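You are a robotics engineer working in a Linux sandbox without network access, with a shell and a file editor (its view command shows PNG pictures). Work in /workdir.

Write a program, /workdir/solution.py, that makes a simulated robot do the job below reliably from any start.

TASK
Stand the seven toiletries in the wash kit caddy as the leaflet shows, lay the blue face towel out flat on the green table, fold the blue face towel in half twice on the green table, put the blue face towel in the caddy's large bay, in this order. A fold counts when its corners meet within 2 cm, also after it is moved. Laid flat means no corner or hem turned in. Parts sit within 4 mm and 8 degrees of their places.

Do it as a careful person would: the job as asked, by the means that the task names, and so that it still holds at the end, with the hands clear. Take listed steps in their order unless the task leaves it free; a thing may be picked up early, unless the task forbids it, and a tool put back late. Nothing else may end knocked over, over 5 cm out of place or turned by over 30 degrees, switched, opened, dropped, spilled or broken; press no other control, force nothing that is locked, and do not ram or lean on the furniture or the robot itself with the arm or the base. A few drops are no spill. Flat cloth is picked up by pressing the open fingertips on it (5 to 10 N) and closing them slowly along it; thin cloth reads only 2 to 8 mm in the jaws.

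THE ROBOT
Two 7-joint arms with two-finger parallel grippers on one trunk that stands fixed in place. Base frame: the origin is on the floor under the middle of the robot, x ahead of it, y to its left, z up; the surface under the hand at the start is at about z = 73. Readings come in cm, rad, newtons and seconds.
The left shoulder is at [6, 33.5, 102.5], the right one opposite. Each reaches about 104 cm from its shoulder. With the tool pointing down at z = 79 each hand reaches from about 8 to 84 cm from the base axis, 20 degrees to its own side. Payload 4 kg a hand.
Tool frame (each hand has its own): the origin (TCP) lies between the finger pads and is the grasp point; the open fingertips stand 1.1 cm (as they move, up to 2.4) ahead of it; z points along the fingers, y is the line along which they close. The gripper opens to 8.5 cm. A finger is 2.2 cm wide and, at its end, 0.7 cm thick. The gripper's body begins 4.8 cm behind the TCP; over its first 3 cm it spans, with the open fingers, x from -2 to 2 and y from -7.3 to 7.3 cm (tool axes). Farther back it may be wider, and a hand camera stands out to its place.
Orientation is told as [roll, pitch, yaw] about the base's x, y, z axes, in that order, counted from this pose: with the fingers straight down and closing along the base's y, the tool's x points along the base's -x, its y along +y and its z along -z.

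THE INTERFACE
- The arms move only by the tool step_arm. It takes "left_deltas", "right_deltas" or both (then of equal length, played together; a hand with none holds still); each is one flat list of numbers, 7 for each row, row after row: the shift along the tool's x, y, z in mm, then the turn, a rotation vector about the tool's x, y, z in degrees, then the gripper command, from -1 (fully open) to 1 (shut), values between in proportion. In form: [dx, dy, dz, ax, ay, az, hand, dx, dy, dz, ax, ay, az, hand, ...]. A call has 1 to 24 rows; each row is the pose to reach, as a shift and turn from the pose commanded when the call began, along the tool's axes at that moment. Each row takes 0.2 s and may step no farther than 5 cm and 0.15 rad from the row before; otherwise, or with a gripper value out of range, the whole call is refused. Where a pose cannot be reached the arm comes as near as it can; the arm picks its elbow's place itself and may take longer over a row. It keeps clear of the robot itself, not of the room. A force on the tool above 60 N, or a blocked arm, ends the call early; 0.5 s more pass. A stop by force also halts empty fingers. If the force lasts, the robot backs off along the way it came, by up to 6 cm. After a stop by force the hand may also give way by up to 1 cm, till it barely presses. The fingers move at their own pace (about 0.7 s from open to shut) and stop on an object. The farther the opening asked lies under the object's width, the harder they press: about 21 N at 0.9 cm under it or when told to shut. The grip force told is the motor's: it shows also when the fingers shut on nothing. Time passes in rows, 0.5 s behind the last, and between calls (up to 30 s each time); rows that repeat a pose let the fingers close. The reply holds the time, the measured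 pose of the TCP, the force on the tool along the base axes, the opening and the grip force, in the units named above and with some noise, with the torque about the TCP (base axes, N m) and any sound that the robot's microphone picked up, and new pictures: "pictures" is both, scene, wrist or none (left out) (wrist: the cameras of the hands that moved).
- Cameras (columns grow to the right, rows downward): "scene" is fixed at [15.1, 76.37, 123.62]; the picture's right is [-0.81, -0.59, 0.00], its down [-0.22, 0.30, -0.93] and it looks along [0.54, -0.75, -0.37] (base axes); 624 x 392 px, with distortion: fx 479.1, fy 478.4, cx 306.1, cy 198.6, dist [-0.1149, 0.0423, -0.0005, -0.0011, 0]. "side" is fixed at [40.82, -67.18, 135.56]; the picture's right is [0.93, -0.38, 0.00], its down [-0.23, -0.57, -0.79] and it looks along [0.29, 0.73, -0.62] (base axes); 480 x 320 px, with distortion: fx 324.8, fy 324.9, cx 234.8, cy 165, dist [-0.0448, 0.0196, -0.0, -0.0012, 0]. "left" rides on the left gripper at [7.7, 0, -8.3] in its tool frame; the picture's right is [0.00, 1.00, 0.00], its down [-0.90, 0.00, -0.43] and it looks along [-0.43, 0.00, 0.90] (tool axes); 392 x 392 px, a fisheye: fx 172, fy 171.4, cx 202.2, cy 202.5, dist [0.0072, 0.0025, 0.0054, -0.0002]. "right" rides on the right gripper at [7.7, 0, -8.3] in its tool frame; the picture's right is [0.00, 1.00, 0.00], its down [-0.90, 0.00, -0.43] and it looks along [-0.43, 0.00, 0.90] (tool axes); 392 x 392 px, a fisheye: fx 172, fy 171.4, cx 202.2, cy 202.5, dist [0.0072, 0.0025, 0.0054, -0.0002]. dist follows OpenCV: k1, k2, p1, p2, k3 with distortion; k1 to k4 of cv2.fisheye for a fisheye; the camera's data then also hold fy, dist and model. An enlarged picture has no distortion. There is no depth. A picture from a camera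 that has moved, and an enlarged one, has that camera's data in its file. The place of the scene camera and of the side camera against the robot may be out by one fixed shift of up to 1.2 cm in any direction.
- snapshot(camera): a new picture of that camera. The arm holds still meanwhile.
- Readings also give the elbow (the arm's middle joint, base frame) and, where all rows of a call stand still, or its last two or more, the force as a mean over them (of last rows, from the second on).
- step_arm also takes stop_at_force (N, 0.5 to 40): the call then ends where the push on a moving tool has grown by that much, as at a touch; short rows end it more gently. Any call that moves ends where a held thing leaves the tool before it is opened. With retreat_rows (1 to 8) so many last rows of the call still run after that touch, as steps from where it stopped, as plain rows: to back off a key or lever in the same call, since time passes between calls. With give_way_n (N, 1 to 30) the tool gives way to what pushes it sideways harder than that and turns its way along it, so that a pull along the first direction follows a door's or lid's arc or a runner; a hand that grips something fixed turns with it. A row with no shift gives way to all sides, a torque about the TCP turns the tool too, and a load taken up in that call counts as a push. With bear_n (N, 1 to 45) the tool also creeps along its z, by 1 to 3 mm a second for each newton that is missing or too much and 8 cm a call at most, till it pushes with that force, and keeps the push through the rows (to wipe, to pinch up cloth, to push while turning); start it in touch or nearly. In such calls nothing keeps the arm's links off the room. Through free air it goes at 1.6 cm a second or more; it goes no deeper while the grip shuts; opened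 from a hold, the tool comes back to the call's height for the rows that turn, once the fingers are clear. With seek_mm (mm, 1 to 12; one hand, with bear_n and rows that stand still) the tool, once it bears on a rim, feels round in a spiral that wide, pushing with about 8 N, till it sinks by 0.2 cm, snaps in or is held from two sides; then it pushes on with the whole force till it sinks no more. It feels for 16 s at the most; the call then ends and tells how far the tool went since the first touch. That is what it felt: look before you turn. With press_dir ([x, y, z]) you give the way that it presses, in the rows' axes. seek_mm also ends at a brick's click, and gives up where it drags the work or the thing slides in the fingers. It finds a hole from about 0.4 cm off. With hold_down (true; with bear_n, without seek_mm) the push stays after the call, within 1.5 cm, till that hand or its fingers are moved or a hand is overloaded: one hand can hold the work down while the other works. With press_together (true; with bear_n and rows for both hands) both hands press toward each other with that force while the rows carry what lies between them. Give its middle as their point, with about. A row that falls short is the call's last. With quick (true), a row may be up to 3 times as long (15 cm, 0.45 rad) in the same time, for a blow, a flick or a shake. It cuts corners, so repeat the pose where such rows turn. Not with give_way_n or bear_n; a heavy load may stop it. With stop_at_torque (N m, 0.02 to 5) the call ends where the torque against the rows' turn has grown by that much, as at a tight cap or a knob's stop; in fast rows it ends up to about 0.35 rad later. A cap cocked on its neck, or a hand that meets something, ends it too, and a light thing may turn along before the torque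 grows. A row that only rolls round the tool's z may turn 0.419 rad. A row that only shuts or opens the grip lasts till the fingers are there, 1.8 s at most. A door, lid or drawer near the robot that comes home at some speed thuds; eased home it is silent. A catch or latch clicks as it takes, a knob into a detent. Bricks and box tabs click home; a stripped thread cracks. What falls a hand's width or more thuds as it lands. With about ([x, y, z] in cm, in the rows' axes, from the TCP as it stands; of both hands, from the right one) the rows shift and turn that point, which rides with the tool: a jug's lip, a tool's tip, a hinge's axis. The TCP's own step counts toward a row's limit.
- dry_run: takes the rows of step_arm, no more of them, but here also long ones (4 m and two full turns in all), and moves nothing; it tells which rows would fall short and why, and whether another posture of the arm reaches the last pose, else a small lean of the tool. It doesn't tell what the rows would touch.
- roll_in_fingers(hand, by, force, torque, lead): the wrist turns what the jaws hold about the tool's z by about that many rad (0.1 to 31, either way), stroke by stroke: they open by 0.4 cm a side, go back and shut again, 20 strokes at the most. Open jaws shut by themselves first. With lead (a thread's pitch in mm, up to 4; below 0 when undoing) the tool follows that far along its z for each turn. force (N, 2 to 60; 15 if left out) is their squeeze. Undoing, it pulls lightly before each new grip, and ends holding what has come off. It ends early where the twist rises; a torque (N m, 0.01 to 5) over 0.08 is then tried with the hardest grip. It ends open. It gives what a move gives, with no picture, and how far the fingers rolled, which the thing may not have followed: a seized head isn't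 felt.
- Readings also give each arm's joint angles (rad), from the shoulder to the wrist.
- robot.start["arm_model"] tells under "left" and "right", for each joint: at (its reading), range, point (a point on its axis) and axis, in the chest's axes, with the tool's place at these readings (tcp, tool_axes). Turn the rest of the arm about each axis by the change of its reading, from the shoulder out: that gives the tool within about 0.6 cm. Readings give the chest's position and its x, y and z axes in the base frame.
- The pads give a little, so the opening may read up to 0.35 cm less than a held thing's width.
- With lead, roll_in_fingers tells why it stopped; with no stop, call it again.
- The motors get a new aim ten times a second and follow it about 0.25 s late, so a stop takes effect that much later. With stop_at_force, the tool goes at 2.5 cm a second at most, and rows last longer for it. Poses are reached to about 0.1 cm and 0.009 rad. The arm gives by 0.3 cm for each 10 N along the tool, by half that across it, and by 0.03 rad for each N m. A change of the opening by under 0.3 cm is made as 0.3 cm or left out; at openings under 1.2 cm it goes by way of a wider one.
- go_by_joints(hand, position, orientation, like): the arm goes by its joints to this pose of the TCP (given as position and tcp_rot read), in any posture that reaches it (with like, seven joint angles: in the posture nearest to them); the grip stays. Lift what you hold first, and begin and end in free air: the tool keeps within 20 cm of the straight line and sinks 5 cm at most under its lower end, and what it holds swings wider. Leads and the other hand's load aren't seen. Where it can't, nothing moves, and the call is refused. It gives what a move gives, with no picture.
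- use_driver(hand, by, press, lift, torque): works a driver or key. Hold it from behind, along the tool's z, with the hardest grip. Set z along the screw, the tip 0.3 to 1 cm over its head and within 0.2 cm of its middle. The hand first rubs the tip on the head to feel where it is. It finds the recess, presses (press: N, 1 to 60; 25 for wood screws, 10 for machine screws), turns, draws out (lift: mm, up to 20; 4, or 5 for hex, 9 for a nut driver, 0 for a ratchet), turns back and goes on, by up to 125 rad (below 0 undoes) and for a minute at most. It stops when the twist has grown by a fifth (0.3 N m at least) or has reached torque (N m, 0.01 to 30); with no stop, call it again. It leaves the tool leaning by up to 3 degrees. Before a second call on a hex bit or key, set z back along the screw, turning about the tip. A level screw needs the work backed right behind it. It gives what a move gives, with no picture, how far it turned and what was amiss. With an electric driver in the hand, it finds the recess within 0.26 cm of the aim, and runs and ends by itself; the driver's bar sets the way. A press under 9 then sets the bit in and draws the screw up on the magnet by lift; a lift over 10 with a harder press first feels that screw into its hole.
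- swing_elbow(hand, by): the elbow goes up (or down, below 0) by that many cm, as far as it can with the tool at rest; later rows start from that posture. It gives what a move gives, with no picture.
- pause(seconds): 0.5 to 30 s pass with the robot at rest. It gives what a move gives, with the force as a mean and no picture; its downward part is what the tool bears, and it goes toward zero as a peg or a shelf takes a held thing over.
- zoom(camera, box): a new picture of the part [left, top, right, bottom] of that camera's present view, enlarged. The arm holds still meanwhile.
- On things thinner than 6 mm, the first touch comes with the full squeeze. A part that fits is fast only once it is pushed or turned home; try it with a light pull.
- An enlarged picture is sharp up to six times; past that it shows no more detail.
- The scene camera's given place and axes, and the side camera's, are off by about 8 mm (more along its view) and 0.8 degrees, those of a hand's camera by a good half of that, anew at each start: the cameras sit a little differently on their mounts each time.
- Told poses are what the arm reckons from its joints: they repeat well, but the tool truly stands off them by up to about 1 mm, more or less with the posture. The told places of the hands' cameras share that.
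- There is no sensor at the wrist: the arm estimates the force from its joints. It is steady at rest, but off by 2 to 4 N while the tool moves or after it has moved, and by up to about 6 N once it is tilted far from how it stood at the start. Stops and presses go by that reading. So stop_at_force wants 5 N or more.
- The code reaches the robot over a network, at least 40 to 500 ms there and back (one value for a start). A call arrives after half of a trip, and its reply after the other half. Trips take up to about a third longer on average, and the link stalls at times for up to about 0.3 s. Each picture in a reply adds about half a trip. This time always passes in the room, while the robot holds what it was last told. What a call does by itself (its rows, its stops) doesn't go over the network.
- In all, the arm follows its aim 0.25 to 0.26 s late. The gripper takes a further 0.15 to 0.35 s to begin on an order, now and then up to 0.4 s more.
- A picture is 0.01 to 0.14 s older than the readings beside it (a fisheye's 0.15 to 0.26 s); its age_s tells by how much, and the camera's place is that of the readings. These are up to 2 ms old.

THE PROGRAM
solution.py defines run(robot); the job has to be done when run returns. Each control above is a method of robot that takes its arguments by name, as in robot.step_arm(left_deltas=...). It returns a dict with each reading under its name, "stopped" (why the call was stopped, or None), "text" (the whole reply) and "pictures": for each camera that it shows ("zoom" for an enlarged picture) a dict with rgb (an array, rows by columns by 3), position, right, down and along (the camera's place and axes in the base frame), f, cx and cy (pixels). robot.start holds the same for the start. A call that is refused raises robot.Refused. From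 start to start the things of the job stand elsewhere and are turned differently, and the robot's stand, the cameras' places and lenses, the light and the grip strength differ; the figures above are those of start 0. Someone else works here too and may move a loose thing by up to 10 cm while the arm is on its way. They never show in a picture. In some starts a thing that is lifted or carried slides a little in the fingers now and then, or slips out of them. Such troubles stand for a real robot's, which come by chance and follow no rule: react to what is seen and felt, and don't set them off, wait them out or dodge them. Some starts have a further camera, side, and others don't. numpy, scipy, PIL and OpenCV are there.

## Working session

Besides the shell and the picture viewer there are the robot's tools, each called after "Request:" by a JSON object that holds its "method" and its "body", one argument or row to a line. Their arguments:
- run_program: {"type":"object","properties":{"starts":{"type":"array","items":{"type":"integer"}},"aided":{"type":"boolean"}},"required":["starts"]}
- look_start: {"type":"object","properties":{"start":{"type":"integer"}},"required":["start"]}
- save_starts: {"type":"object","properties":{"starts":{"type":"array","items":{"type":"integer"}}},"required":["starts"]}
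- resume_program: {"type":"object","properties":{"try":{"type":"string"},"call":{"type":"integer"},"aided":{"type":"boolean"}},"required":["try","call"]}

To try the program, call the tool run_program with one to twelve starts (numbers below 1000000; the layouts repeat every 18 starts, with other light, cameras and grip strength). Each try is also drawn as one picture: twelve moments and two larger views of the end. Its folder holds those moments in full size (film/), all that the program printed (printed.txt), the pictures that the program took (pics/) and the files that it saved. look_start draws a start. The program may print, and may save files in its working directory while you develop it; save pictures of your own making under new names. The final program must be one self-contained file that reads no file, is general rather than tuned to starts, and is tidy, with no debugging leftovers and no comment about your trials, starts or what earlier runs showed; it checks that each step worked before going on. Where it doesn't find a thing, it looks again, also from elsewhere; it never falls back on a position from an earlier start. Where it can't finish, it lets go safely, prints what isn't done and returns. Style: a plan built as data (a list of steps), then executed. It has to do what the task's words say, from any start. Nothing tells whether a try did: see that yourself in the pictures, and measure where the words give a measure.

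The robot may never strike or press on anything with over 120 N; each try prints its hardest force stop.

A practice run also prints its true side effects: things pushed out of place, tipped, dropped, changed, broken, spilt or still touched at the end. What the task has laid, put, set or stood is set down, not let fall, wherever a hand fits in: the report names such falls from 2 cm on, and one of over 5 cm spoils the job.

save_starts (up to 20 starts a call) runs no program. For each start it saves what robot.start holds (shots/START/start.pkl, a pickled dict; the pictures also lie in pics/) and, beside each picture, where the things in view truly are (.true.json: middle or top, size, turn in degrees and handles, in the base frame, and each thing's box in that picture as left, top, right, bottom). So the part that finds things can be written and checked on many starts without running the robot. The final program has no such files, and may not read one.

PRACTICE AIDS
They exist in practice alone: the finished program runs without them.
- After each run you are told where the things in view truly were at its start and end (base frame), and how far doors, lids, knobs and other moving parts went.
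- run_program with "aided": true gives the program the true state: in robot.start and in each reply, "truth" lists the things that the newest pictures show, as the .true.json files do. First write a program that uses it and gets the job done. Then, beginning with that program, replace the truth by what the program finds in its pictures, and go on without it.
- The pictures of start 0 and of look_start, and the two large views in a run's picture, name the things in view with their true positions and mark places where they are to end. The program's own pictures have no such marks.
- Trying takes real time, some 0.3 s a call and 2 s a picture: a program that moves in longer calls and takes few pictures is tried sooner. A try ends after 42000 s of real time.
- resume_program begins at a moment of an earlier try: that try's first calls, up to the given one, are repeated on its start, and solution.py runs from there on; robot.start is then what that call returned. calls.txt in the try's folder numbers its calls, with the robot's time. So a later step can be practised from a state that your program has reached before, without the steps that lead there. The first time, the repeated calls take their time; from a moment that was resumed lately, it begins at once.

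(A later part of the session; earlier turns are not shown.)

```bash
cd /workdir && cat dev/p5_*.py
```

```text
# ---------------------------------------------------------------- seeing the towel

TOWEL = 28.5
LAYER = 0.5


def largest(mask):
    """The largest patch of a mask, with its holes filled."""
    labels, count = ndimage.label(mask)
    if count == 0:
        return mask
    return ndimage.binary_fill_holes(labels == np.argmax(np.bincount(labels[mask])))


def blue_in(job, hand, view, chart, z):
    """Where on a chart a view shows the towel's blue, with its stripes bridged; and where it shows anything."""
    blue, seen = chart.paint(view, z, job.palettes[hand].match(view, "towel"))
    blue = (chart.blurred(blue, 0.1) > 0.5) & seen & ~view.hides(job.others(), chart.at(z))
    return largest(chart.grown(chart.grown(blue, 0.8), -0.8)), seen


def cloth_in(job, hand, view, chart, z):
    """The same with its white hem: all that lies next to the blue and is not green."""
    blue, seen = blue_in(job, hand, view, chart, z)
    around = chart.grown(blue, 5.0) & ~chart.grown(blue, 1.5) & seen
    if not around.any():
        return blue, seen
    colours = chart.blurred(chart.paint(view, z)[0], 0.07)
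    colours = colours * TABLE_GREEN / np.median(colours[around], 0)
    hem = (colours @ [0.35, -1.0, 0.65] > -0.028 * colours.sum(2)) & chart.grown(blue, 1.1)
    return largest(chart.grown(chart.grown(hem | blue, -0.15), 0.15)), seen


class Shape:
    """The towel's outline from above. Its corners: near left, near right, far right, far left."""

    def __init__(self, chart, mask):
        self.chart, self.mask, self.confirmed = chart, mask, False
        self.area = mask.sum() * chart.cell ** 2
        if self.area < 60:
            raise Trouble("the towel was not found")
        self.middle = chart.xy[mask].mean(0)
        cells = max(cv2.findContours(np.uint8(mask), cv2.RETR_EXTERNAL, cv2.CHAIN_APPROX_NONE)[0], key=len)[:, 0]
        points = ndimage.gaussian_filter1d(chart.xy[cells[:, 1], cells[:, 0]], 1.0, axis=0, mode="wrap")
        way = np.r_[0, np.cumsum(np.linalg.norm(np.diff(points, axis=0), axis=1))]
        self.points = np.column_stack([np.interp(np.arange(0, way[-1], 0.1), way, values) for values in points.T])
        angle = wrapped(np.radians(cv2.minAreaRect(np.float32(self.points))[2]), np.pi / 2)
        outward = heading(angle + np.pi * np.array([0.75, -0.75, -0.25, 0.25])).T
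        self.corners = self.points[(self.points @ outward.T).argmax(0)] + 0.15 * outward
        self.sides = np.linalg.norm(self.corners - np.roll(self.corners, -1, 0), axis=1)
        self.left = unit(self.corners[3] - self.corners[2])
        self.far = -left_of(self.left)

    def is_rectangle(self, depth, width, within):
        """Whether it is a full rectangle of about this size."""
        diagonals = np.linalg.norm(self.corners[:2] - self.corners[2:], axis=1)
        misses = np.r_[self.sides - [width, depth, width, depth], (diagonals - np.hypot(depth, width)) / 1.3]
        log('rectangle',misses,round(self.area/(depth*width),3))  #DBG
        return np.abs(misses).max() < within and abs(self.area - depth * width) < 0.7 * within * (depth + width)

    def outermost(self, index, points=None):
        """One corner, as far out as any layer reaches toward the two sides that meet there."""
        points = self.points if points is None else points
        ways = np.array([self.far, self.left]) * [[1 if index > 1 else -1], [1 if index in (0, 3) else -1]]
        near = points[np.linalg.norm(points - self.corners[index], axis=1) < 3.2]
        return (near @ ways.T).max(0) @ ways if len(near) else self.corners[index]

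    def tips(self):
        """The outline's pointed places, each with how much it looks like a corner of the cloth."""
        def bend(steps):
            back, on = (np.roll(self.points, k, 0) - self.points for k in (steps, -steps))
            return np.pi - np.abs(wrapped(np.arctan2(*on.T) - np.arctan2(*back.T)))

        convex = self.chart.value(self.chart.blurred(self.mask, 0.5), self.points) < 0.45
        pointed = np.minimum((bend(6) + bend(11)) / 2, 1.45) * convex + 0.05 * bend(8)
        found = (pointed == ndimage.maximum_filter1d(pointed, 21, mode="wrap")) & (pointed > 0.4)
        return list(zip(np.flatnonzero(found), pointed[found]))

    def hem_ends(self, far_hem_bonus):
        """The two tips that seem most to be the ends of one hem: for each hand, a tip and the way into it."""
        cloth, pairs = self.chart.xy[self.mask][::25], []
        for (first, first_merit), (second, second_merit) in itertools.combinations(self.tips(), 2):
            ends = sorted((first, second), key=lambda index: -self.points[index, 1])
            left, right = self.points[ends]
            length, slant = np.linalg.norm(left - right), abs(angle_of(left - right) - np.pi / 2)
            way_round = 0.1 * abs(wrapped(second - first, len(self.points)))
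            nearer = ((cloth - right) @ left_of(left - right) > 0).mean()
            if 13 < length < TOWEL + 2 and slant < 1.1:
                pairs.append((1.5 * (first_merit + second_merit) + 0.15 * length - 3.5 * max(slant - 0.4, 0)
                              - 0.1 * max(way_round - TOWEL - 2, 0) - 3 * max(min(nearer, 1 - nearer), 0.25)
                              + far_hem_bonus * nearer, ends))
        log('pairs',[(round(m,2),self.points[e].ravel()) for m,e in sorted(pairs)[::-1][:3]])  #DBG
        if not pairs:
            raise Trouble("no two corners of the towel were found")
        return {hand: (self.points[index], unit(np.take(self.points, [index - 12, index + 12], 0, mode="wrap").mean(0)
                                                - self.points[index]))
                for hand, index in zip(HANDS, max(pairs)[1])}


def watch_from(job, hand, middle):
    """A view of the towel from a hand's own side."""
    return job.view_from([middle[0] + 2, middle[1] + 17 * SIDE[hand], TABLE + 31], np.pi * SIDE[hand],
                         block([*middle, TABLE + 1], [18, 18, 1]), hand)


def see_towel(job, middle):
    """Measures the towel's outline as what both hands' cameras agree on."""
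    before = job.towel
    for _ in range(2):
        chart = Chart(middle - 24, middle + 24, 0.08)
        views = {hand: watch_from(job, hand, middle) for hand in HANDS}
        masks, seen = zip(*(cloth_in(job, hand, view, chart, TABLE + 0.3) for hand, view in views.items()))
        job.towel = Shape(chart, largest(np.any(masks, 0) & np.all(np.array(masks) | ~np.array(seen), 0)))
        towel_log(job)  #DBG
        if np.abs(job.towel.points - middle).max() < 20.0:
            break
        middle = job.towel.middle
    job.towel.confirmed = before is not None and np.abs(job.towel.corners - before.corners).max() < 0.4


def corner_below(job, hand, index):
    """Measures a corner of the outline anew, from the hand that holds cloth near it."""
    corner = job.towel.outermost(index)
    chart = Chart(corner - 6, corner + 6, 0.06)
    view = job.body.look(hand, block([*corner, TABLE], [6, 6, 0]))
    cloth, seen = cloth_in(job, hand, view, chart, TABLE + 0.4)
    found = job.towel.outermost(index, chart.xy[cloth & seen])
    corner_log(index, found, corner)  #DBG
    return found if np.linalg.norm(found - corner) < 2.7 else corner


def free_square(chart, free):
    """The middle of the place where the spread towel has most room round it."""
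    cost = chart.xy @ [0.1, 0.3] + 1.5 * np.maximum(chart.xy[..., 0] - 58, 0) ** 2
    for margin, weight in ((0.5, 1.0), (2.5, 0.5), (4.0, 0.15), (6.0, 0.04)):
        side = TOWEL + 2 * margin
        cost += weight * side ** 2 * ndimage.uniform_filter(1.0 - free, round(side / chart.cell) | 1, mode="nearest")
    return next(chart.peaks(-cost, 1, 1.0))[0]


def find_towel(job):
    """Finds the towel, and a free part of the green table for the work."""
    job.park("left")
    x, y = job.caddy.place[:2]
    for place in ((x - 8, y + 30), (x - 4, y + 42), (x - 14, y + 14)):
        chart = Chart((22, y + 4), (98, y + 68), 0.25)
        view = job.view_from([min(place[0], 54), place[1], TABLE + 42], -1.57, block([*place, TABLE], [42, 36, 0]))
        cloth, _ = cloth_in(job, "right", view, chart, TABLE)
        if cloth.sum() * chart.cell ** 2 > 100:
            green, seen = chart.paint(view, TABLE, job.palettes["right"].match(view, "table"))
            free = (chart.blurred(green, 0.5) > 0.3) & seen | chart.grown(cloth, 1.5)
            job.work_place = free_square(chart, free)
            log('work place',job.work_place)  #DBG
            return see_towel(job, chart.xy[cloth].mean(0))
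    raise Trouble("the towel was not found")


# ---------------------------------------------------------------- handling the towel

def towel_pose(job, hand, xy, z, yaw, lean=(0.0, 0.0)):
    """The pose that puts the shut fingertips at a place, within reach."""
    arm = job.body.arms[hand]
    leaned = arm.in_reach(tips_at(make_pose(xy, z, yaw, lean)))
    return tips_at(make_pose(xy, z, yaw, leaned[3:5]))


class Pinch:
    """A grip on the towel's edge: one finger comes down on the table, the other on the cloth."""

    def __init__(self, job, hand, xy, inward, yaw, opening, thickness, lean):
        self.hand, self.xy, self.inward, self.opening, self.lean = hand, xy, inward, opening, lean
        tips = make_pose(xy, TABLE, yaw, lean_toward(inward, lean))
        tips[3:5] = job.body.arms[hand].in_reach(tips_at(raised(tips, 1.5), opening), level=True)[3:5]
        tilt = np.abs(axes_of(tips)[2])
        height = 1.1 * tilt[0] + max((opening / 2 + 0.7) * tilt[1], thickness - opening / 2 * tilt[1])
        self.pose = tips_at(raised(tips, height), opening)

    def still_there(self, job):
        """Whether the towel lies under the hovering hand as it was measured."""
        chart = Chart(self.xy - 5, self.xy + 5, 0.1)
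        view = job.body.look(self.hand, block([*self.xy, TABLE], [5, 5, 0]))
        blue, seen = blue_in(job, self.hand, view, chart, TABLE + 0.4)
        expected = job.towel.chart.value(job.towel.mask, chart.xy) > 0.5
        log('hover',self.hand,(blue == expected)[seen].mean(),seen.mean())  #DBG
        return (blue == expected)[seen].mean() > 0.7

    def rolling_shut(self, pose, thickness):
        """Rows that keep one fingertip still on the cloth while the other slides up to it on the table."""
        def half_way(opening, lean):
            return opening / 2 * np.append(self.inward * np.cos(lean), np.sin(lean))

        inner, rows = tips_of(pose, self.opening)[:3] + half_way(self.opening, self.lean), []
        for opening in np.arange(self.opening - 0.35, thickness + 1.19, -0.35):
            lean = np.arcsin(thickness / (opening + 0.7))
            tips = inner - half_way(opening, lean)
            leaned = make_pose(tips, tips[2], pose[5], self.pose[3:5] + lean_toward(self.inward, lean - self.lean))
            rows.append(np.append(tips_at(leaned, opening), opening))
        return rows + 2 * rows[-1:]


def press_on(job, pinches):
    """Presses the open fingertips down."""
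    body, arms = job.body, job.body.arms
    for each in pinches:
        job.go(each.hand, raised(each.pose, 9.0), each.pose[5], each.opening)
        each.pose[5] = arms[each.hand].unwound(each.pose)[5]
    if not job.towel.confirmed and not all(each.still_there(job) for each in pinches):
        raise Trouble("the towel has moved")
    body.move({each.hand: raised(each.pose, 3.0) for each in pinches}, step=2.0)
    body.follow({each.hand: raised(each.pose, 0.2) for each in pinches}, step=0.5, stop_at_force=12)
    if max(arms[each.hand].pose[2] - each.pose[2] for each in pinches) > 2.5:
        raise Trouble("something is in the way of the fingers")
    body.follow({each.hand: arms[each.hand].pose for each in pinches}, rows=3, bear_n=7)


def take_up(job, hands):
    """Eases the shut fingers off the table; tells where their tips are."""
    arms = job.body.arms
    job.body.follow({hand: raised(arms[hand].pose, 0.9) for hand in hands}, rows=2)
    log('GRIPS',[arms[hand].opening for hand in hands])  #DBG
    holds_cloth(job, hands)
    return {hand: tips_of(arms[hand].pose)[:2] for hand in hands}


def pinch(job, pinches, shift):
    """Closes the pressed fingertips slowly along the cloth, while the hands move in by `shift`."""
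    press_on(job, pinches)
    job.body.follow({each.hand: shifted(job.body.arms[each.hand].pose, shift * each.inward) for each in pinches},
                    0.0, rows=8, bear_n=7)
    return take_up(job, [each.hand for each in pinches])


def holds_cloth(job, hands):
    if min(job.body.arms[hand].opening for hand in hands) < 0.1:
        raise Trouble("the towel is not in the fingers")


def lead(job, legs, step=2.2):
    """Moves hands that hold the towel."""
    job.body.move(legs, step=step, within=1.5)
    holds_cloth(job, legs)


def let_go(job, outward, opening, sweep=0.0):
    """Opens each hand by its outer finger, strokes the pinched end flat with the inner one, and rises."""
    body, arms = job.body, job.body.arms
    body.follow({hand: shifted(arms[hand].pose, way * (opening - arms[hand].opening) / 2)
                 for hand, way in outward.items()}, opening, rows=3)
    if sweep:
        body.follow({hand: shifted(arms[hand].pose, way * sweep) for hand, way in outward.items()}, step=0.6)
    body.move({hand: arms[hand].in_reach(raised(arms[hand].pose, 7.0)) for hand in outward}, step=1.5, within=2.0)


def arc(job, hand, start, end, yaw):
    """Poses that take the fingertips over in an arch, from one place to just short of another."""
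    shares = np.linspace(0, 1, 17)[1:-1]
    points = start + np.outer(shares, end - start) + np.outer(11.0 * np.sin(np.pi * shares) ** 0.9, UP)
    return [towel_pose(job, hand, point, point[2], yaw) for point in points]


def lay_out(job):
    """Lifts the towel by the ends of one hem and draws it out over the table, that hem first."""
    towel = job.towel
    ends, pinches = towel.hem_ends(0.7 if towel.area < 0.8 * TOWEL ** 2 else -0.5 * job.last_way), []
    true_ends({h: e[0] for h, e in ends.items()})  #DBG
    along = unit(ends["left"][0] - ends["right"][0])
    way = job.last_way = np.sign((towel.middle - ends["right"][0]) @ left_of(along))
    spread = way < 0
    for hand, (tip, into) in ends.items():
        turn, straight = -SIDE[hand] * way, angle_of(-SIDE[hand] * along)
        hem = heading(straight + np.clip(wrapped(angle_of(into) - turn * np.pi / 4 - straight), -0.45, 0.45))
        side, yaw = turn * left_of(hem), angle_of(-SIDE[hand] * hem) - np.pi / 2 + np.pi * SIDE[hand]
        deeper = 0.3 * (job.tries[lay_out] % 3)
        pinches.append(Pinch(job, hand, tip + 1.8 * hem + 1.2 * side, side, yaw + np.pi / 2 * SIDE[hand], 4.2, LAYER, 0.05)
                       if spread else Pinch(job, hand, tip + (1.6 + deeper) * (hem + side), hem, yaw, 5.0, LAYER, 0.1))
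    held = pinch(job, pinches, 1.7 if spread else 1.0)
    x, y = job.work_place

    def both(ahead, z, span):
        return {hand: towel_pose(job, hand, (x + way * ahead, y + SIDE[hand] * span / 2), TABLE + z,
                                 np.pi * SIDE[hand] * (1.5 if spread else 1.0),
                                 lean_toward(heading(0.0), 0.0 if spread else 0.15 * way)) for hand in HANDS}

    lead(job, {hand: raised(job.body.arms[hand].pose, 8.0) for hand in HANDS})
    lead(job, both(-13, 31, max(np.linalg.norm(held["left"] - held["right"]), 19.0)), step=1.6)
    taut = job.body.follow(both(-14.6, 31, TOWEL - (3.5 if spread else 5.5)), step=0.5, stop_at_force=14)
    job.body.rest(1.0)
    span = job.left.pose[1] - job.right.pose[1] - (0.6 if taut else 0.0)
    log('span',span,taut)  #DBG
    last = 10.0 if spread else 11.4
    legs = [both(ahead, z, span) for ahead, z in ((-14.6, 28), (-7.6, 21), (6.4, 7), (last - 1.5, 2), (last, 0.8))]
    lead(job, {hand: [poses[hand] for poses in legs] for hand in HANDS})
    let_go(job, {hand: way * heading(0.0) if spread else heading(SIDE[hand] * np.pi / 2) for hand in HANDS},
           2.2, 2.0 if spread else 3.0)
    see_towel(job, job.work_place)


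def is_flat(job):
    return job.towel.is_rectangle(28.6, 28.9, 1.2)


def is_halved(job):
    return job.towel.is_rectangle(14.7, 29.3, 1.5)


def is_quartered(job):
    return job.towel.is_rectangle(14.4, 14.8, 1.8)


def fold_away(job):
    """Both hands lay the near corners on the far ones, a little to the right, where the second fold evens it out."""
    towel = job.towel
    along = unit(towel.corners[0] - towel.corners[1])
    inward = -left_of(along)
    yaws = {hand: angle_of(inward) + 1.5 * np.pi * SIDE[hand] for hand in HANDS}
    held = pinch(job, [Pinch(job, hand, corner + 1.2 * inward - 1.8 * SIDE[hand] * along, inward,
                             yaws[hand], 4.2, LAYER, 0.05) for hand, corner in zip(HANDS, towel.corners)], 1.7)
    span = np.linalg.norm(held["left"] - held["right"])

    def ends(far_left, far_right):
        left = unit(far_left - far_right)
        middle = (far_left + far_right) / 2 + 3.0 * left_of(left) - V('side1',0.6) * left
        return {hand: np.append(middle + SIDE[hand] * span / 2 * left, TABLE + 1.3) for hand in HANDS}

    lead(job, {hand: arc(job, hand, np.append(held[hand], TABLE + 0.4), end - np.append(towel.far, 0), yaws[hand])
               for hand, end in ends(towel.corners[3], towel.corners[2]).items()}, step=4.5)
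    lead(job, {hand: towel_pose(job, hand, end, end[2], yaws[hand])
               for hand, end in ends(corner_below(job, "left", 3), corner_below(job, "right", 2)).items()}, step=0.8)
    towel_log(job,'hang')  #DBG
    let_go(job, dict.fromkeys(HANDS, towel.far), 2.5, 2.0)
    see_towel(job, towel.middle + 5 * towel.far)


def fold_across(job):
    """The left hand lays the left end of the folded towel on its right end."""
    towel = job.towel
    yaw, back = angle_of(towel.far) + np.pi, 6.5
    down_left, down_right = (unit(towel.corners[near] - towel.corners[far]) for near, far in ((0, 3), (1, 2)))
    job.rise("right", TABLE + 20)
    job.go("right", shifted(job.right.pose, [-6.0, -20.0]))
    held = pinch(job, [Pinch(job, "left", towel.outermost(3) + back * down_left - 1.7 * towel.left, -towel.left,
                             yaw, 4.6, 2.2 * LAYER, 0.17)], 1.6)["left"]
    offset = (back - 0.3) * down_right + 4.8 * towel.left
    lead(job, {"left": arc(job, "left", np.append(held, TABLE + 0.5),
                           np.append(towel.outermost(2) + offset + towel.left, TABLE + 2.5), yaw)}, step=4.5)
    lead(job, {"left": towel_pose(job, "left", corner_below(job, "left", 2) + offset, TABLE + 2.5, yaw)}, step=0.8)
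    towel_log(job,'hang')  #DBG
    let_go(job, {"left": -towel.left}, 2.8, 3.5)
    see_towel(job, towel.middle - 7 * towel.left)


def put_in_bay(job):
    """The right hand takes all layers by their open edge and lays the towel in the large bay, its fold first."""
    towel, caddy, arm = job.towel, job.caddy, job.right
    job.park("left")
    refind_caddy(job)
    towel.confirmed = False
    back, opening = 5.0, V('w3',6.0)
    edge = towel.outermost(2) + back * unit(towel.corners[1] - towel.corners[2])
    grip = Pinch(job, "right", edge + (opening / 2 - 0.5) * towel.left, towel.left, angle_of(towel.far) - np.pi,
                 opening, 3.8 * LAYER, 1.5 / (opening + 0.7))
    press_on(job, [grip])
    job.body.play({"right": grip.rolling_shut(arm.pose, 3 * LAYER)}, bear_n=7)
    job.body.follow({"right": shifted(arm.pose, 0.3 * towel.left)}, 0.0, rows=4)
    held = take_up(job, ["right"])["right"]
    if arm.opening < 1.1:
        raise Trouble("not all layers of the towel are in the fingers")
    lead(job, {"right": [towel_pose(job, "right", held + aside * towel.left, TABLE + z, arm.pose[5],
                                    lean_toward(towel.left, lean))
                         for aside, z, lean in ((1, 5, 0.4), (3, 9, 0.3), (3, 15.5, 0.2))]}, step=1.8)
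    towel_log(job,'hang')  #DBG
    ahead, left = BAY_MIDDLE[0] + 7.4 - back, left_of(heading(caddy.place[2]))
    end = (held - edge) @ towel.left - 7.0
    lead(job, {"right": [towel_pose(job, "right", caddy.at((ahead, aside)), FLOOR + z, caddy.place[2] - np.pi,
                                    lean_toward(left, lean))
                         for aside, z, lean in ((6.0, 15.1, 0.2), (6.0, 11, 0.2), (2.9, 8, 0.3),
                                                (end + 1.2, 4.8, 0.4), (end, 2.0, 0.4))]}, step=1.5)
    towel_log(job,'hang')  #DBG
    job.body.move({"right": towel_pose(job, "right", caddy.at((ahead, end - 1.2)), FLOOR + 2.9, arm.pose[5])}, 4.0,
                  step=0.5, rows=5)
    towel_log(job,'hang')  #DBG
    let_go(job, {"right": -left}, 4.0, V('sweep3',2.5))


def lies_in_bay(job):
    """Whether the towel lies folded between the bay's walls."""
    middle = job.caddy.at(BAY_MIDDLE)
    chart = Chart(middle[:2] - 14, middle[:2] + 14, 0.08)
    view = job.view_from(middle + 27 * UP, -np.pi, block(middle, [12, 12, 0]))
    towel_log(job,'bay')  #DBG
    shape = Shape(chart, blue_in(job, "right", view, chart, FLOOR + 3 * LAYER)[0])
    return shape.is_rectangle(14.0, 14.8, 2.0) and job.caddy.in_bay(shape.points, 0.3).all()
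```

```bash
cd /workdir && cat dev/p6_*.py dev/dbg.py dev/e8.py dev/off.py dev/pk.py
```

```text
# ---------------------------------------------------------------- the plan

def always(job):
    return True


Step = namedtuple("Step", "name action worked can_begin tries vital", defaults=(always, always, 3, True))


def make_plan(job):
    """The steps in their order. After one that is not vital has failed, the rest is still worth doing."""
    return [Step("find the caddy", find_caddy),
            Step("match the hands' cameras", match_cameras, vital=False),
            *(Step(f"stand the {thing.name} in the caddy", partial(stand_in_caddy, thing), partial(is_stowed, thing),
                   tries=7, vital=False) for thing in job.toiletries),
            Step("find the towel", find_towel),
            Step("lay the towel out flat", lay_out, is_flat, tries=8),
            Step("fold the towel in half", fold_away, is_halved, is_flat, 4),
            Step("fold the towel in half again", fold_across, is_quartered, is_halved, 4),
            Step("put the towel in the large bay", put_in_bay, lies_in_bay, is_quartered, 4)]


def let_go_safely(job):
    """Sets down whatever the hands hold, and lifts them clear."""
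    body, arms = job.body, job.body.arms
    with suppress(Trouble):
        if job.hold is not None:
            job.hold.put_aside()
    pinching = [hand for hand in HANDS if arms[hand].asked < 1.0]
    with suppress(Trouble):
        if pinching:
            body.follow({hand: raised(arms[hand].pose, min(0.0, RIM + 4.5 - arms[hand].pose[2])) for hand in pinching},
                        step=2.0)
            let_go(job, dict.fromkeys(pinching, np.zeros(2)), 4.0)
    for hand in HANDS:
        with suppress(Trouble):
            job.rise(hand, TABLE + 20)


def attempt(job, step):
    """Tries a step once and checks it; tells whether it worked."""
    try:
        step.action(job)
        if step.worked(job):
            return True
        print(f"{step.name}: the check failed")
    except Trouble as trouble:
        print(f"{step.name}: {trouble}")
        let_go_safely(job)
        with suppress(Trouble):
            if job.towel is not None:
                find_towel(job)
    job.tries[step.action] += 1
    return False


def execute(job, plan):
    """Works through the plan, going back where a step's starting state is lost; returns the steps not done."""
    index, skipped = 0, []
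    while index < len(plan):
        step = plan[index]
        if job.tries[step.action] >= step.tries:
            if step.vital:
                break
            skipped.append(step)
            index += 1
        elif not step.can_begin(job):
            index -= 1
        elif attempt(job, step):
            index += 1
    return skipped + plan[index:]


def run(robot):
    job = Job(robot)
    not_done = execute(job, make_plan(job))
    let_go_safely(job)
    for step in not_done:
        print("not done:", step.name)
    if not not_done:
        print("all steps are done")


# ================= development wrapper =================
import builtins as _b, pickle as _pk, time as _tm, traceback as _tb, sys as _sys, os as _os
np.set_printoptions(precision=2, suppress=True, linewidth=220)
_LOG = open('log.txt', 'w'); TRUTH = {}; _PICS = []; _T0 = _tm.time(); _ST = {'t': 0, 'n': 0}
def log(*a): _b.print(*a, file=_LOG, flush=True)
def _stack():
    return '<'.join(f.name for f in _tb.extract_stack()[::-1] if f.filename.endswith('solution.py') and f.name not in ('<genexpr>','look','view_from','stand_in_caddy','_stack','call','play','follow','move','run','_run','_wrapped','<lambda>'))[:60]
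class _Proxy:
    def __init__(s, r):
        s._r = r; s.Refused = r.Refused; s.start = dict(r.start); s._note(r.start, 'start')
        if 'arm_model' not in s.start: log('no arm model in start')
    def _note(s, r, name):
        for t in r.get('truth') or []: TRUTH[t['name']] = t
        if 't' in r: _ST['t'] = r['t']
        if 'left_position' in r: _ST['read'] = {k: v for k, v in r.items() if k.startswith(('left_', 'right_'))}
        for c, p in (r.get('pictures') or {}).items():
            q = dict(p); q['rgb'] = cv2.imencode('.png', p['rgb'][..., ::-1])[1].tobytes()
            with open('pics.pkl', 'ab') as f: _pk.dump(dict(n=_ST['n'], t=_ST['t'], cam=_ST.get('cam', c) if c == 'zoom' else c, kind=c, by=_stack(), pic=q, truth=dict(TRUTH), read=_ST.get('read'), err={k: v.copy() for k, v in _ST.get('err', {}).items()}), f)
    def __getattr__(s, name):
        def call(**k):
            _ST['n'] += 1; _ST['cam'] = k.get('camera')
            try: r = getattr(s._r, name)(**k)
            except s._r.Refused as e:
                _ST['n'] -= 1; log(f'  REFUSED {name} {_stack()}: {e}'); raise
            s._note(r, name); o = ''
            hs = [h for h in HANDS if h + '_deltas' in k or k.get('hand') == h]
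            for h in hs:
                if h + '_position' in r: o += f" {h[0].upper()}{np.array(r[h+'_position'])}{np.degrees(r[h+'_tcp_rot']).round().astype(int)} F{np.round(r[h+'_contact_force']).astype(int)} w{r[h+'_grip_width']} g{r[h+'_grip_force']:.0f} q{np.round(r[h+'_joint angles'],1)}"
            if name != 'pause': log(f"#{_ST['n']} {_ST['t']:.0f}s {name[:4]} {_stack()}{o}" + (f" STOP {r['stopped'][:90]}" if r.get('stopped') else '') + ''.join(f' SOUND {v}' for kk, v in r.items() if 'sound' in kk or 'heard' in kk))
            return r
        return call
_init = Body.__init__
def _binit(s, r): _init(s, r); _ST['err'] = s.camera_error
Body.__init__ = _binit
def print(*a):
    log('PRINT', *a)
    if 'done' in a[0]: _b.print(*a)
_run = run
def run(robot):
    try: _run(_Proxy(robot))
    except Exception: log(_tb.format_exc()); _b.print("X")
    log('wall', round(_tm.time() - _T0), 'sim', _ST['t'], 'cpu', round(_tm.process_time()))
import re as _re
_m = _re.search(r'start(\d+)', _os.getcwd() + ' '.join(_sys.argv)); _K = int(_m[1]) if _m else _os.getpid()
log('cwd', _os.getcwd(), _K)
def V(name, default):
    v = globals().get('VARIANTS', {}).get(name)
    if v is None: return default
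    x = v[0][(_K // v[1]) % len(v[0])]; log('VARIANT', name, x); return x
def _C():
    t = TRUTH.get('blue face towel'); return None if t is None else np.array(t['own_corners'])
def towel_log(job, tag=None):
    if tag == 'hang':
        job.body.robot.snapshot(camera='scene')
    c = _C()
    if c is None: return
    t = TRUTH['blue face towel']
    log('TOWEL', tag or '', _stack().split('<')[1 if tag else 2][:11], 'c2', c[2], 'd0', c[0]-c[2], 'd1', c[1]-c[2], 'd3', c[3]-c[2], 'top', t['top_z'], 'open', t['lies_open'], 'quad', (np.array(t['corners'])-c[2])[:,:2].ravel(), 'hands', *(np.array(_ST['read'][h+'_position'])-c[2] for h in HANDS), '|')
    if not tag: log('SEEN', (job.towel.corners - c[2, :2]).ravel(), 'sides', job.towel.sides, 'area', round(job.towel.area))
    if tag == 'bay': log('BAYPOS', job.caddy.own(c).ravel() - np.tile(BAY_MIDDLE, 4))
def true_ends(ends):
    c = _C()
    if c is None: return ends
    e = {h: np.linalg.norm(c[:, :2] - p, axis=1) for h, p in ends.items()}
    log('ENDS', {h: (int(v.argmin()), round(float(v.min()), 2)) for h, v in e.items()})
    if globals().get('FALLBACK') and (max(v.min() for v in e.values()) > 1.5 or (e['left'].argmin() - e['right'].argmin()) % 2 == 0):
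        log('FALLBACK'); return {'right': c[2, :2], 'left': c[3, :2]}
    return ends
def corner_log(i, found, old):
    c = _C()
    if c is not None: log('CORNER', i, 'moved', found - old, 'err', found - c[i, :2], found - c[3 - i, :2])
def lying_log(thing):
    t = TRUTH.get(thing.name)
    if t: log('LYING', thing.name, 'err', thing.middle() - t['centre'], 'at', np.array(t['centre']), 'yaw', round(np.degrees(angle_of(thing.axes[:, 2]))), {k: v for k, v in t.items() if k in ('yaw', 'tilt')})
if 'drop_now' not in globals():
    def drop_now(hold): pass

VARIANTS={'side1':((0.6,),1),'w3':((6.0,),1),'sweep3':((2.5,0),1),'fix1':((0,1),2),'depth':((0.0,0.12,0.25),1),'inset':((2.5,6.0),3)}
def drag(job,moves,layers,ease,ground=TABLE):
    body,arms=job.body,job.body.arms; poses={}
    for hand,(xy,shift,yaw) in moves.items():
        poses[hand]=towel_pose(job,hand,xy,ground+layers*LAYER,yaw)
        job.go(hand,raised(poses[hand],11.0),poses[hand][5],0.0); poses[hand][5]=arms[hand].unwound(poses[hand])[5]
    body.move({h:raised(p,2.0) for h,p in poses.items()},step=2.0)
    body.follow({h:raised(p,0.3) for h,p in poses.items()},step=.4)
    body.follow({h:arms[h].pose for h in poses},rows=4,bear_n=7)
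    log('PRESSED',[(round(tips_of(arms[h].pose)[2]-ground,2),arms[h].force) for h in poses])
    base={h:np.r_[p[:2],arms[h].pose[2]+ease,p[3:]] for h,p in poses.items()}
    body.follow(base,rows=2); log('EASED',[(round(tips_of(arms[h].pose)[2]-ground,2),arms[h].force) for h in poses])
    body.follow({h:shifted(base[h],moves[h][1]) for h in poses},rows=6); towel_log(job,'hang')
    body.move({h:raised(arms[h].pose,3.0) for h in poses},step=.6); towel_log(job,'hang')
    body.move({h:arms[h].in_reach(raised(arms[h].pose,8.0)) for h in poses},2.0,within=2)
_fold_away=fold_away
def fold_away(job):
    _fold_away(job)
    if V('fix1',0) and is_halved(job):
        c=_C()[:,:2]; left=unit(c[3]-c[2]); far=-left_of(left); m={}
        for hand,t,b in (('left',0,3),('right',1,2)):
            m[hand]=(c[t]-2.2*far-SIDE[hand]*2.2*left,c[b]-1.0*left-c[t],angle_of(far)+1.5*np.pi*SIDE[hand]); log('DRAG',hand,m[hand][1]@far,m[hand][1]@left)
        drag(job,m,2,V('depth',0)); see_towel(job,job.towel.middle)
_lies=lies_in_bay
def lies_in_bay(job):
    log('INBAY',_lies(job)); ease,inset=V('depth',0),V('inset',0)
    c=_C()[:,:2].mean(0)
    for eye in ((-13,-13,16),(0,-17,16),(-17,0,20)):
        job.view_from([c[0]-eye[0]*0.3,c[1]+eye[1],TABLE+eye[2]+6],-np.pi,block([*c,FLOOR+1],[3,3,1.5]))
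    for shift in ((-1,0),(1,0),(0,1),(0,-1)):
        log('DRAG',shift); c=_C()[:,:2].mean(0)
        drag(job,{'right':(c+[-inset,inset],np.array(shift,float),-np.pi)},4,ease,FLOOR)
    return True
_DROPS=None
def drop_now(hold):
    global _DROPS
    job=hold.job; body,arm=job.body,job.right
    if _DROPS is None:
        rng=np.random.default_rng(_K); _DROPS={job.toiletries[i].name:(w,rng.uniform(-1,1,3)) for i,w in zip(rng.choice(7,2,replace=False),rng.choice(['origin','bay','bay','origin','deck'],2))}
    if hold.thing.name not in _DROPS or 'carry<insert' not in _stack(): return
    where,r=_DROPS.pop(hold.thing.name); log('INJECT',hold.thing.name,where)
    if where=='origin': hold.carry(hold.taken_at); body.follow({'right':raised(hold.taken_at,2.0)})
    elif where=='bay': hold.carry(np.r_[job.caddy.at(np.array(BAY_MIDDLE)+3*r[:2])[:2],arm.pose[2:]]); body.follow({'right':raised(arm.pose,-2.0)})
    else: body.follow({'right':shifted(arm.pose,[1.5,0,-1.0])})
    body.follow({'right':shifted(arm.pose,[0,0,0,*lean_toward(heading(r[2]*np.pi),0.5)])})
    body.grip(['right'],hold.width+1.5,3); body.follow({'right':raised(arm.pose,6.0)}); body.grip(['right'],hold.width-.6,3)
from pk import *
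import pickle,time,glob,os
src=''.join(open('/workdir/dev/'+f).read() for f in sorted(os.listdir('/workdir/dev')) if f[0]=='p' and f[1].isdigit())
exec(src)
LOGGED=[]
def log(*a): LOGGED.append(a)
import pickle,glob,cv2,numpy as np
np.set_printoptions(precision=2,suppress=True,linewidth=200)
def load(run):
    out=[]
    with open(glob.glob(f'/workdir/runs/{run}')[0]+'/pics.pkl','rb') as f:
        while True:
            try: d=pickle.load(f)
            except EOFError: break
            d['pic']['rgb']=cv2.imdecode(np.frombuffer(d['pic']['rgb'],np.uint8),1)[...,::-1].copy(); out.append(d)
    return out
def tile(ims,cols,W=None,path='/workdir/dev/a.png'):
    ims=[np.clip(i,0,255).astype(np.uint8) for i in ims]; ims=[i if i.ndim==3 else np.dstack([i]*3) for i in ims]
    if W: ims=[cv2.resize(i,(W,int(i.shape[0]*W/i.shape[1])),interpolation=cv2.INTER_AREA) for i in ims]
    H=max(i.shape[0] for i in ims); W=max(i.shape[1] for i in ims); o=np.zeros((-(-len(ims)//cols)*H,cols*W,3),np.uint8)
    for k,i in enumerate(ims): o[k//cols*H:k//cols*H+i.shape[0],k%cols*W:k%cols*W+i.shape[1]]=i
    cv2.imwrite(path,o[...,::-1])
def label(im,t):
    im=np.ascontiguousarray(np.clip(im,0,255).astype(np.uint8)); cv2.putText(im,str(t),(3,14),0,.5,(255,255,0),1); return im
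```

```bash
cd /workdir
ls runs; ls runs/014* | head -30; grep -h calib runs/014*/*/log.txt runs/014*/log.txt 2>/dev/null | head -40; grep -H "^spot" runs/014*/log.txt | head -30
```

```text
002_start1
003_start1
004_start1
004_start14
004_start17
004_start5
006_start1
006_start14
006_start17
006_start19
006_start32
006_start35
006_start37
006_start50
006_start53
006_start55
006_start68
006_start71
007_start0
007_start14
007_start6
007_start7
007_start9
008_start0
008_start15
008_start3
008_start6
008_start7
008_start9
009_start108
009_start109
009_start110
009_start112
009_start113
009_start115
009_start116
009_start118
009_start122
009_start123
010_start126
010_start127
010_start136
011_start146
011_start147
011_start148
011_start152
011_start154
011_start157
011_start158
011_start159
011_start161
012_start180
012_start181
012_start182
012_start183
012_start184
012_start185
012_start186
012_start187
012_start188
012_start190
013_start198
013_start199
013_start200
013_start201
013_start202
013_start203
013_start204
013_start205
013_start206
013_start207
013_start208
013_start209
014_start216
014_start217
014_start218
014_start219
014_start220
014_start221
014_start222
014_start223
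014_start224
014_start225
014_start226
014_start227
runs/014_start216:
calls.txt
film
film.png
log.txt
pics
pics.pkl
printed.txt
solution.py

runs/014_start217:
calls.txt
film
film.png
log.txt
pics
pics.pkl
printed.txt
solution.py

runs/014_start218:
calls.txt
film
film.png
log.txt
pics
pics.pkl
printed.txt
solution.py

#5 12s step go<calibrate<find_caddy<attempt<execute R[ 53.92  -8.51 106.75][  0   0 -69] F[-2 -1 -2] w8.53 g0 q[ 0.1  0.7 -0.9  1.   0.6  1.7  1.1]
#7 13s zoom calibrate<find_caddy<attempt<execute
#8 17s step go<calibrate<find_caddy<attempt<execute R[ 54.03 -38.47 106.99][  0   0 -69] F[0 0 0] w8.53 g0 q[-0.7  0.6 -1.1  1.2  0.5  1.6  1.6]
#10 18s zoom calibrate<find_caddy<attempt<execute
#11 22s step go<calibrate<find_caddy<attempt<execute R[ 60.86 -24.71  87.97][  0   0 -69] F[-1  0  1] w8.53 g0 q[-0.3  0.9 -0.9  1.3  0.7  1.2  1.3]
#13 23s zoom calibrate<find_caddy<attempt<execute
#14 25s step rise<go<calibrate<find_caddy<attempt<execute R[ 60.85 -24.72  93.  ][  0   0 -69] F[ 0 -1 -2] w8.53 g0 q[-0.3  0.9 -0.9  1.3  0.7  1.3  1.3]
#15 29s step go<calibrate<find_caddy<attempt<execute R[ 51.02 -19.9   96.85][   0    0 -160] F[ 0 -2  1] w8.53 g0 q[-0.1  0.5 -0.6  1.5  0.3  1.2 -0.2]
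#17 30s zoom calibrate<find_caddy<attempt<execute
#18 35s step go<calibrate<find_caddy<attempt<execute R[55.9  -9.98 87.92][  0   0 108] F[-1  0  0] w8.53 g0 q[ 0.4  0.7 -0.1  1.4  0.1  1.1 -1.8]
#20 36s zoom calibrate<find_caddy<attempt<execute
calib right [ 67.23 -17.04  -0.    -0.37  -0.01  -0.16] [ 0.07  0.4  -0.03] 0.6050069541029207
#23 66s go_b swing<go<calibrate<match_cameras<attempt<execute L[ 50.4    3.07 103.05][  0   0 178] F[0 0 0] w8.53 g0 q[ 0.4  0.6 -0.3  1.1  0.2  1.5 -0.7]
#24 68s step go<calibrate<match_cameras<attempt<execute L[ 50.41   3.08 103.09][  0   0 178] F[1 0 0] w8.53 g0 q[ 0.4  0.6 -0.3  1.1  0.2  1.4 -0.7]
#26 69s zoom calibrate<match_cameras<attempt<execute
#27 72s step go<calibrate<match_cameras<attempt<execute L[ 54.24 -15.93  99.05][   8   -2 -120] F[1 2 1] w8.53 g0 q[ 0.8  0.9 -0.   0.6  0.   1.5 -1.9]
#29 74s zoom calibrate<match_cameras<attempt<execute
#30 77s step go<calibrate<match_cameras<attempt<execute L[50.38 -4.85 89.01][  0   0 178] F[0 1 0] w8.53 g0 q[ 0.6  0.8 -0.3  1.2  0.2  1.2 -0.8]
#32 78s zoom calibrate<match_cameras<attempt<execute
#33 80s step rise<go<calibrate<match_cameras<attempt<execute L[50.36 -4.89 92.98][  0   0 178] F[ 0  1 -1] w8.53 g0 q[ 0.6  0.8 -0.3  1.1  0.2  1.3 -0.8]
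#34 83s step go<calibrate<match_cameras<attempt<execute L[55.67 -3.92 95.15][  0   0 109] F[ 0 -1  1] w8.53 g0 q[ 0.4  0.9 -0.5  0.9  0.4  1.5  0.4]
#36 84s zoom calibrate<match_cameras<attempt<execute
calib left [ 68.41 -17.11   0.     0.39  -0.34  -0.1 ] [-0.18 -0.57 -0.09] 0.9463028169014085
#6 16s step go<calibrate<find_caddy<attempt<execute R[ 45.23 -16.45 106.92][  0   0 -69] F[0 0 0] w8.52 g0 q[ 0.2  0.3 -0.3  1.4  0.1  1.4  1.4]
#8 17s zoom calibrate<find_caddy<attempt<execute
#9 19s step go<calibrate<find_caddy<attempt<execute R[ 45.02 -46.47 106.82][  0   0 -69] F[ 1 -1 -1] w8.52 g0 q[-0.4  0.3 -0.1  1.5  0.   1.4  2.2]
#11 20s zoom calibrate<find_caddy<attempt<execute
#12 23s step go<calibrate<find_caddy<attempt<execute R[ 52.33 -32.4   87.91][  0   0 -69] F[-1 -1  1] w8.52 g0 q[-0.1  0.6 -0.2  1.7  0.1  0.9  1.8]
#14 24s zoom calibrate<find_caddy<attempt<execute
#15 25s step rise<go<calibrate<find_caddy<attempt<execute R[ 52.29 -32.41  93.09][  0   0 -69] F[0 0 0] w8.52 g0 q[-0.1  0.5 -0.2  1.6  0.1  1.   1.8]
#16 28s step go<calibrate<find_caddy<attempt<execute R[ 42.21 -27.77  96.82][   0    0 -161] F[ 1 -1 -1] w8.52 g0 q[ 0.2  0.2  0.1  1.9 -0.   1.   0.2]
#18 29s zoom calibrate<find_caddy<attempt<execute
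#19 33s step go<calibrate<find_caddy<attempt<execute R[ 47.19 -17.87  87.88][  0   0 108] F[ 0 -2  1] w8.52 g0 q[ 0.6  0.5  0.4  1.8 -0.3  0.9 -1.4]
#21 34s zoom calibrate<find_caddy<attempt<execute
calib right [ 58.5  -25.01   0.03  -0.04  -0.05  -0.18] [-0.05 -0.32 -0.07] 0.9450625869262865
#24 60s go_b swing<go<calibrate<match_cameras<attempt<execute L[ 41.73  -5.21 103.04][  0   0 177] F[1 1 0] w8.52 g0 q[ 0.6  0.6 -0.3  1.2  0.2  1.4 -0.9]
#25 61s step go<calibrate<match_cameras<attempt<execute L[ 41.72  -5.17 103.03][  0   0 178] F[0 1 0] w8.52 g0 q[ 0.6  0.5 -0.3  1.2  0.2  1.4 -0.9]
#27 62s zoom calibrate<match_cameras<attempt<execute
#28 65s step go<calibrate<match_cameras<attempt<execute L[ 45.65 -24.27  99.05][   9   -4 -120] F[2 1 0] w8.52 g0 q[ 1.   0.9 -0.   0.6  0.   1.4 -2. ]
#30 66s zoom calibrate<match_cameras<attempt<execute
runs/014_start216/log.txt:spot [ 67.3  -17.4   -0.02] 0.6236069202423096
runs/014_start217/log.txt:spot [ 58.6  -24.9    0.02] 0.6334626078605652
runs/014_start218/log.txt:spot [ 57.4  -15.3    0.02] 0.6663970351219177
runs/014_start219/log.txt:spot [ 58.3  -29.1   -0.06] 0.7293058037757874
runs/014_start220/log.txt:spot [ 63.4  -25.5   -0.06] 0.7716999053955078
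runs/014_start221/log.txt:spot [ 58.3  -26.7    0.02] 0.7165932059288025
runs/014_start222/log.txt:spot [ 63.7  -33.3   -0.02] 0.5914673805236816
runs/014_start222/log.txt:spot [ 64.3  -32.7    0.02] 0.6764928102493286
runs/014_start223/log.txt:spot [ 52.3  -22.2   -0.02] 0.7290912866592407
runs/014_start224/log.txt:spot [ 58.   -27.    -0.06] 0.7105883359909058
runs/014_start225/log.txt:spot [ 58.3  -14.7    0.06] 0.7684448957443237
runs/014_start226/log.txt:spot [ 53.8  -16.8   -0.02] 0.6395905613899231
runs/014_start227/log.txt:spot [ 61.6  -28.2   -0.02] 0.7383070588111877
```

```bash
cd /workdir && grep -H "^calib" runs/01[134]*/log.txt | sed 's/runs\///;s/\/log.txt//' | cut -c1-130; nproc
```

```text
011_start146:calib right [ 57.35 -15.85   0.02  -0.18   0.4   -0.75] [ 0.47  0.45 -0.17] 0.9443671766342142
011_start146:calib left [ 57.36 -15.98   0.02   0.34   0.24   0.21] [-0.06 -0.23 -0.07] 0.9491228070175438
011_start147:calib right [ 58.4  -29.2   -0.06  -0.15  -0.13   1.14] [-0.03 -0.38 -0.06] 0.8636995827538247
011_start147:calib left [ 58.47 -29.05  -0.06   0.74   0.34  -0.67] [ 0.07 -0.22  0.45] 0.9431111111111111
011_start148:calib right [ 63.47 -25.76  -0.05  -0.2   -0.3    0.94] [0.04 0.04 0.52] 0.9444058373870744
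011_start148:calib left [ 63.47 -25.82  -0.05   0.03   0.28  -0.11] [ 0.18 -0.34 -0.01] 0.9467713787085514
011_start152:calib right [ 58.93 -26.48  -0.05  -0.65  -0.63   0.49] [ 0.05 -0.02 -0.3 ] 0.9442896935933147
011_start152:calib left [ 58.92 -26.4   -0.05  -0.01   0.47  -0.11] [-0.01  0.06 -0.11] 0.9492119089316988
011_start154:calib right [ 53.55 -16.21  -0.01   0.19   0.17  -0.55] [-0.18 -0.17  0.25] 0.9451388888888889
011_start154:calib left [ 53.57 -16.15  -0.01  -0.74  -0.43  -0.08] [0.23 0.19 0.32] 0.948561464690497
011_start157:calib right [ 58.32 -16.96   0.     0.05  -0.02  -0.12] [-0.22 -0.19  0.51] 0.9444058373870744
011_start157:calib left [ 58.34 -16.99   0.    -0.3    0.13   0.16] [-0.35 -0.25  0.38] 0.9461805555555556
011_start158:calib right [ 62.35 -31.44   0.1   -0.22   0.12  -0.2 ] [ 0.01 -0.42 -0.5 ] 0.9444058373870744
011_start158:calib left [ 62.34 -31.47   0.1   -0.7    0.03   0.02] [ 0.04 -0.15  0.05] 0.9643167972149695
011_start159:calib right [ 63.61 -19.81   0.01  -0.13  -0.2   -0.06] [-0.12  0.25  0.18] 0.94375
011_start159:calib left [ 63.56 -19.85   0.    -0.08  -0.05   0.03] [-0.05 -0.29 -0.33] 0.9452173913043478
011_start161:calib right [ 63.85 -21.63   0.01   0.06   0.26   0.24] [ 0.26 -0.09  0.17] 0.9444444444444444
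011_start161:calib left [ 63.86 -21.57   0.01   0.16  -0.18  -0.78] [-0.32  0.18  1.04] 0.942652329749104
013_start198:calib right [ 68.39 -17.18  -0.     0.12  -0.29   0.13] [-0.18 -0.18  0.31] 0.9444058373870744
013_start198:calib left [ 68.31 -16.99  -0.     0.14   0.03  -0.67] [-0.31  0.06 -0.42] 0.950354609929078
013_start199:calib right [ 58.5  -24.95   0.03   0.14  -0.04  -0.57] [ 0.18 -0.18  0.28] 0.9443671766342142
013_start199:calib left [ 58.58 -24.9    0.03  -0.64   0.18   1.07] [-0.5  -0.19 -0.6 ] 0.9451219512195121
013_start200:calib right [ 57.39 -15.98   0.02   0.04   0.02   0.03] [-0.45  0.36  0.41] 0.9444444444444444
013_start200:calib left [ 57.43 -15.94   0.02  -0.02  -0.05  -0.28] [-0.08  0.03 -0.33] 0.9529616724738676
013_start201:calib right [ 58.58 -28.97  -0.06   0.41  -0.27  -0.35] [-0.14 -0.17  0.09] 0.9444058373870744
013_start201:calib left [ 58.37 -29.11  -0.06  -0.27  -0.29   0.04] [0.12 0.38 0.01] 0.9450261780104712
013_start202:calib right [ 63.34 -25.83  -0.06   0.21  -0.32  -0.03] [-0.38 -0.44 -0.26] 0.9346314325452016
013_start202:calib left [ 63.53 -25.78  -0.05  -0.07  -0.1    0.02] [ 0.2  -0.27  0.05] 0.9449781659388646
013_start203:calib right [ 58.3  -27.02  -0.    -0.34  -0.29   0.17] [-0.12  0.17 -0.06] 0.9443671766342142
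013_start203:calib left [ 58.34 -27.04  -0.     0.08   0.4    1.06] [0.17 0.08 0.46] 0.9453262786596119
013_start204:calib right [ 63.24 -31.96   0.    -0.44  -0.59   0.36] [ 0.2  -0.43 -0.04] 0.9456445993031359
013_start204:calib left [ 63.22 -32.11   0.     0.26  -0.1    0.21] [-0.18  0.52 -0.06] 0.9486271036315324
013_start205:calib right [ 53.34 -22.02  -0.    -0.31  -0.08   0.05] [ 0.1  -0.24  0.06] 0.9444058373870744
013_start205:calib left [ 53.32 -21.99  -0.     0.01   0.21  -0.57] [ 0.11 -0.03  0.48] 0.9548272807794509
013_start206:calib right [ 58.95 -26.43  -0.05  -0.28  -0.31   0.46] [-1.    0.63 -0.22] 0.9450243562978428
013_start206:calib left [ 59.   -26.44  -0.05  -0.07   0.18   0.03] [-0.74 -0.43 -0.31] 0.947002606429192
013_start207:calib right [ 58.95 -15.51   0.05  -0.06   0.12  -0.3 ] [ 0.29 -0.07 -0.26] 0.9457956914523975
013_start207:calib left [ 58.96 -15.35   0.05  -0.17   0.1   -0.09] [ 0.53 -0.06  0.17] 0.9476439790575916
013_start208:calib right [ 53.63 -16.28  -0.01  -0.16   0.2   -0.07] [-0.15  0.16  0.21] 0.940236275191105
013_start208:calib left [ 53.62 -16.19  -0.01  -0.2    0.03  -0.06] [ 0.67  0.03 -0.12] 0.952920662598082
013_start209:calib right [ 61.13 -27.82  -0.03  -0.34  -0.26   1.03] [-0.36 -0.5  -0.11] 0.9444058373870744
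013_start209:calib left [ 61.21 -27.83  -0.02  -0.3   -0.31   0.43] [ 0.09 -0.32 -0.34] 0.9512619669277633
014_start216:calib right [ 67.23 -17.04  -0.    -0.37  -0.01  -0.16] [ 0.07  0.4  -0.03] 0.6050069541029207
014_start216:calib left [ 68.41 -17.11   0.     0.39  -0.34  -0.1 ] [-0.18 -0.57 -0.09] 0.9463028169014085
014_start217:calib right [ 58.5  -25.01   0.03  -0.04  -0.05  -0.18] [-0.05 -0.32 -0.07] 0.9450625869262865
014_start217:calib left [ 58.48 -25.     0.03   0.16   0.46   0.81] [ 0.05  0.17 -0.38] 0.9506172839506173
014_start218:calib right [ 57.4  -15.98   0.02  -0.5    0.29   0.02] [-0.28 -0.02  0.27] 0.9464534075104312
014_start218:calib left [ 57.44 -15.99   0.02  -0.63   0.13  -0.67] [ 0.2  -0.02  0.25] 0.9460869565217391
014_start219:calib right [ 58.46 -29.1   -0.06   0.24   0.24   0.14] [ 0.34 -0.14  0.23] 0.9430159833217512
014_start219:calib left [ 58.54 -29.01  -0.06   0.45   0.28  -0.14] [ 0.16 -0.1   0.22] 0.9451327433628318
014_start220:calib right [ 63.51 -25.91  -0.06   0.19  -0.01   0.65] [-0.12 -0.48  0.19] 0.9444058373870744
014_start220:calib left [ 63.39 -26.05  -0.06   0.34  -0.04   0.52] [-0.16 -0.12  0.12] 0.9454225352112676
014_start221:calib right [ 58.3  -27.1   -0.    -0.72   0.05   0.34] [0.13 0.39 0.37] 0.9444058373870744
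014_start221:calib left [ 58.14 -26.97   0.    -0.13   0.26  -1.38] [-0.12 -0.01 -0.39] 0.9532215357458076
014_start222:calib right [ 64.22 -32.91  -0.     0.5    0.69  -1.23] [ 0.5   0.3  -0.55] 0.6091794158553546
014_start222:calib left [ 63.21 -32.04  -0.     0.39   0.23   0.97] [ 0.45 -0.31 -0.48] 0.9497307001795332
014_start223:calib right [ 53.21 -22.11  -0.     0.24  -0.08   0.73] [-0.34  0.36  0.44] 0.9298611111111111
014_start223:calib left [ 53.39 -21.89   0.01  -0.23   0.08  -0.7 ] [-0.03  0.43 -0.58] 0.9532215357458076
014_start224:calib right [ 58.92 -26.56  -0.05   0.56   0.13   0.19] [0.03 0.35 0.29] 0.9444444444444444
014_start224:calib left [ 58.99 -26.49  -0.05   0.02   0.24  -0.15] [ 0.26 -0.18  0.39] 0.9444933920704845
014_start225:calib right [ 58.95 -15.53   0.05   0.29   0.38   1.1 ] [-0.1  -0.13 -0.05] 0.9344033496161898
014_start225:calib left [ 59.   -15.4    0.05   0.26   0.28   0.15] [ 0.31 -0.28 -0.15] 0.9587357330992098
014_start226:calib right [ 53.51 -16.26  -0.01  -0.14  -0.35  -0.41] [ 0.22  0.25 -0.48] 0.9463040446304045
014_start226:calib left [ 53.52 -16.27  -0.01  -0.17   0.4    1.15] [-0.02 -0.16 -0.48] 0.944396177237185
014_start227:calib right [ 61.21 -27.7   -0.03   0.27  -0.49  -0.87] [-0.26 -0.56 -0.33] 0.9456824512534819
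014_start227:calib left [ 61.3  -27.64  -0.02   0.69  -0.     0.41] [ 0.25 -0.45  0.05] 0.9452780229479258
2
```

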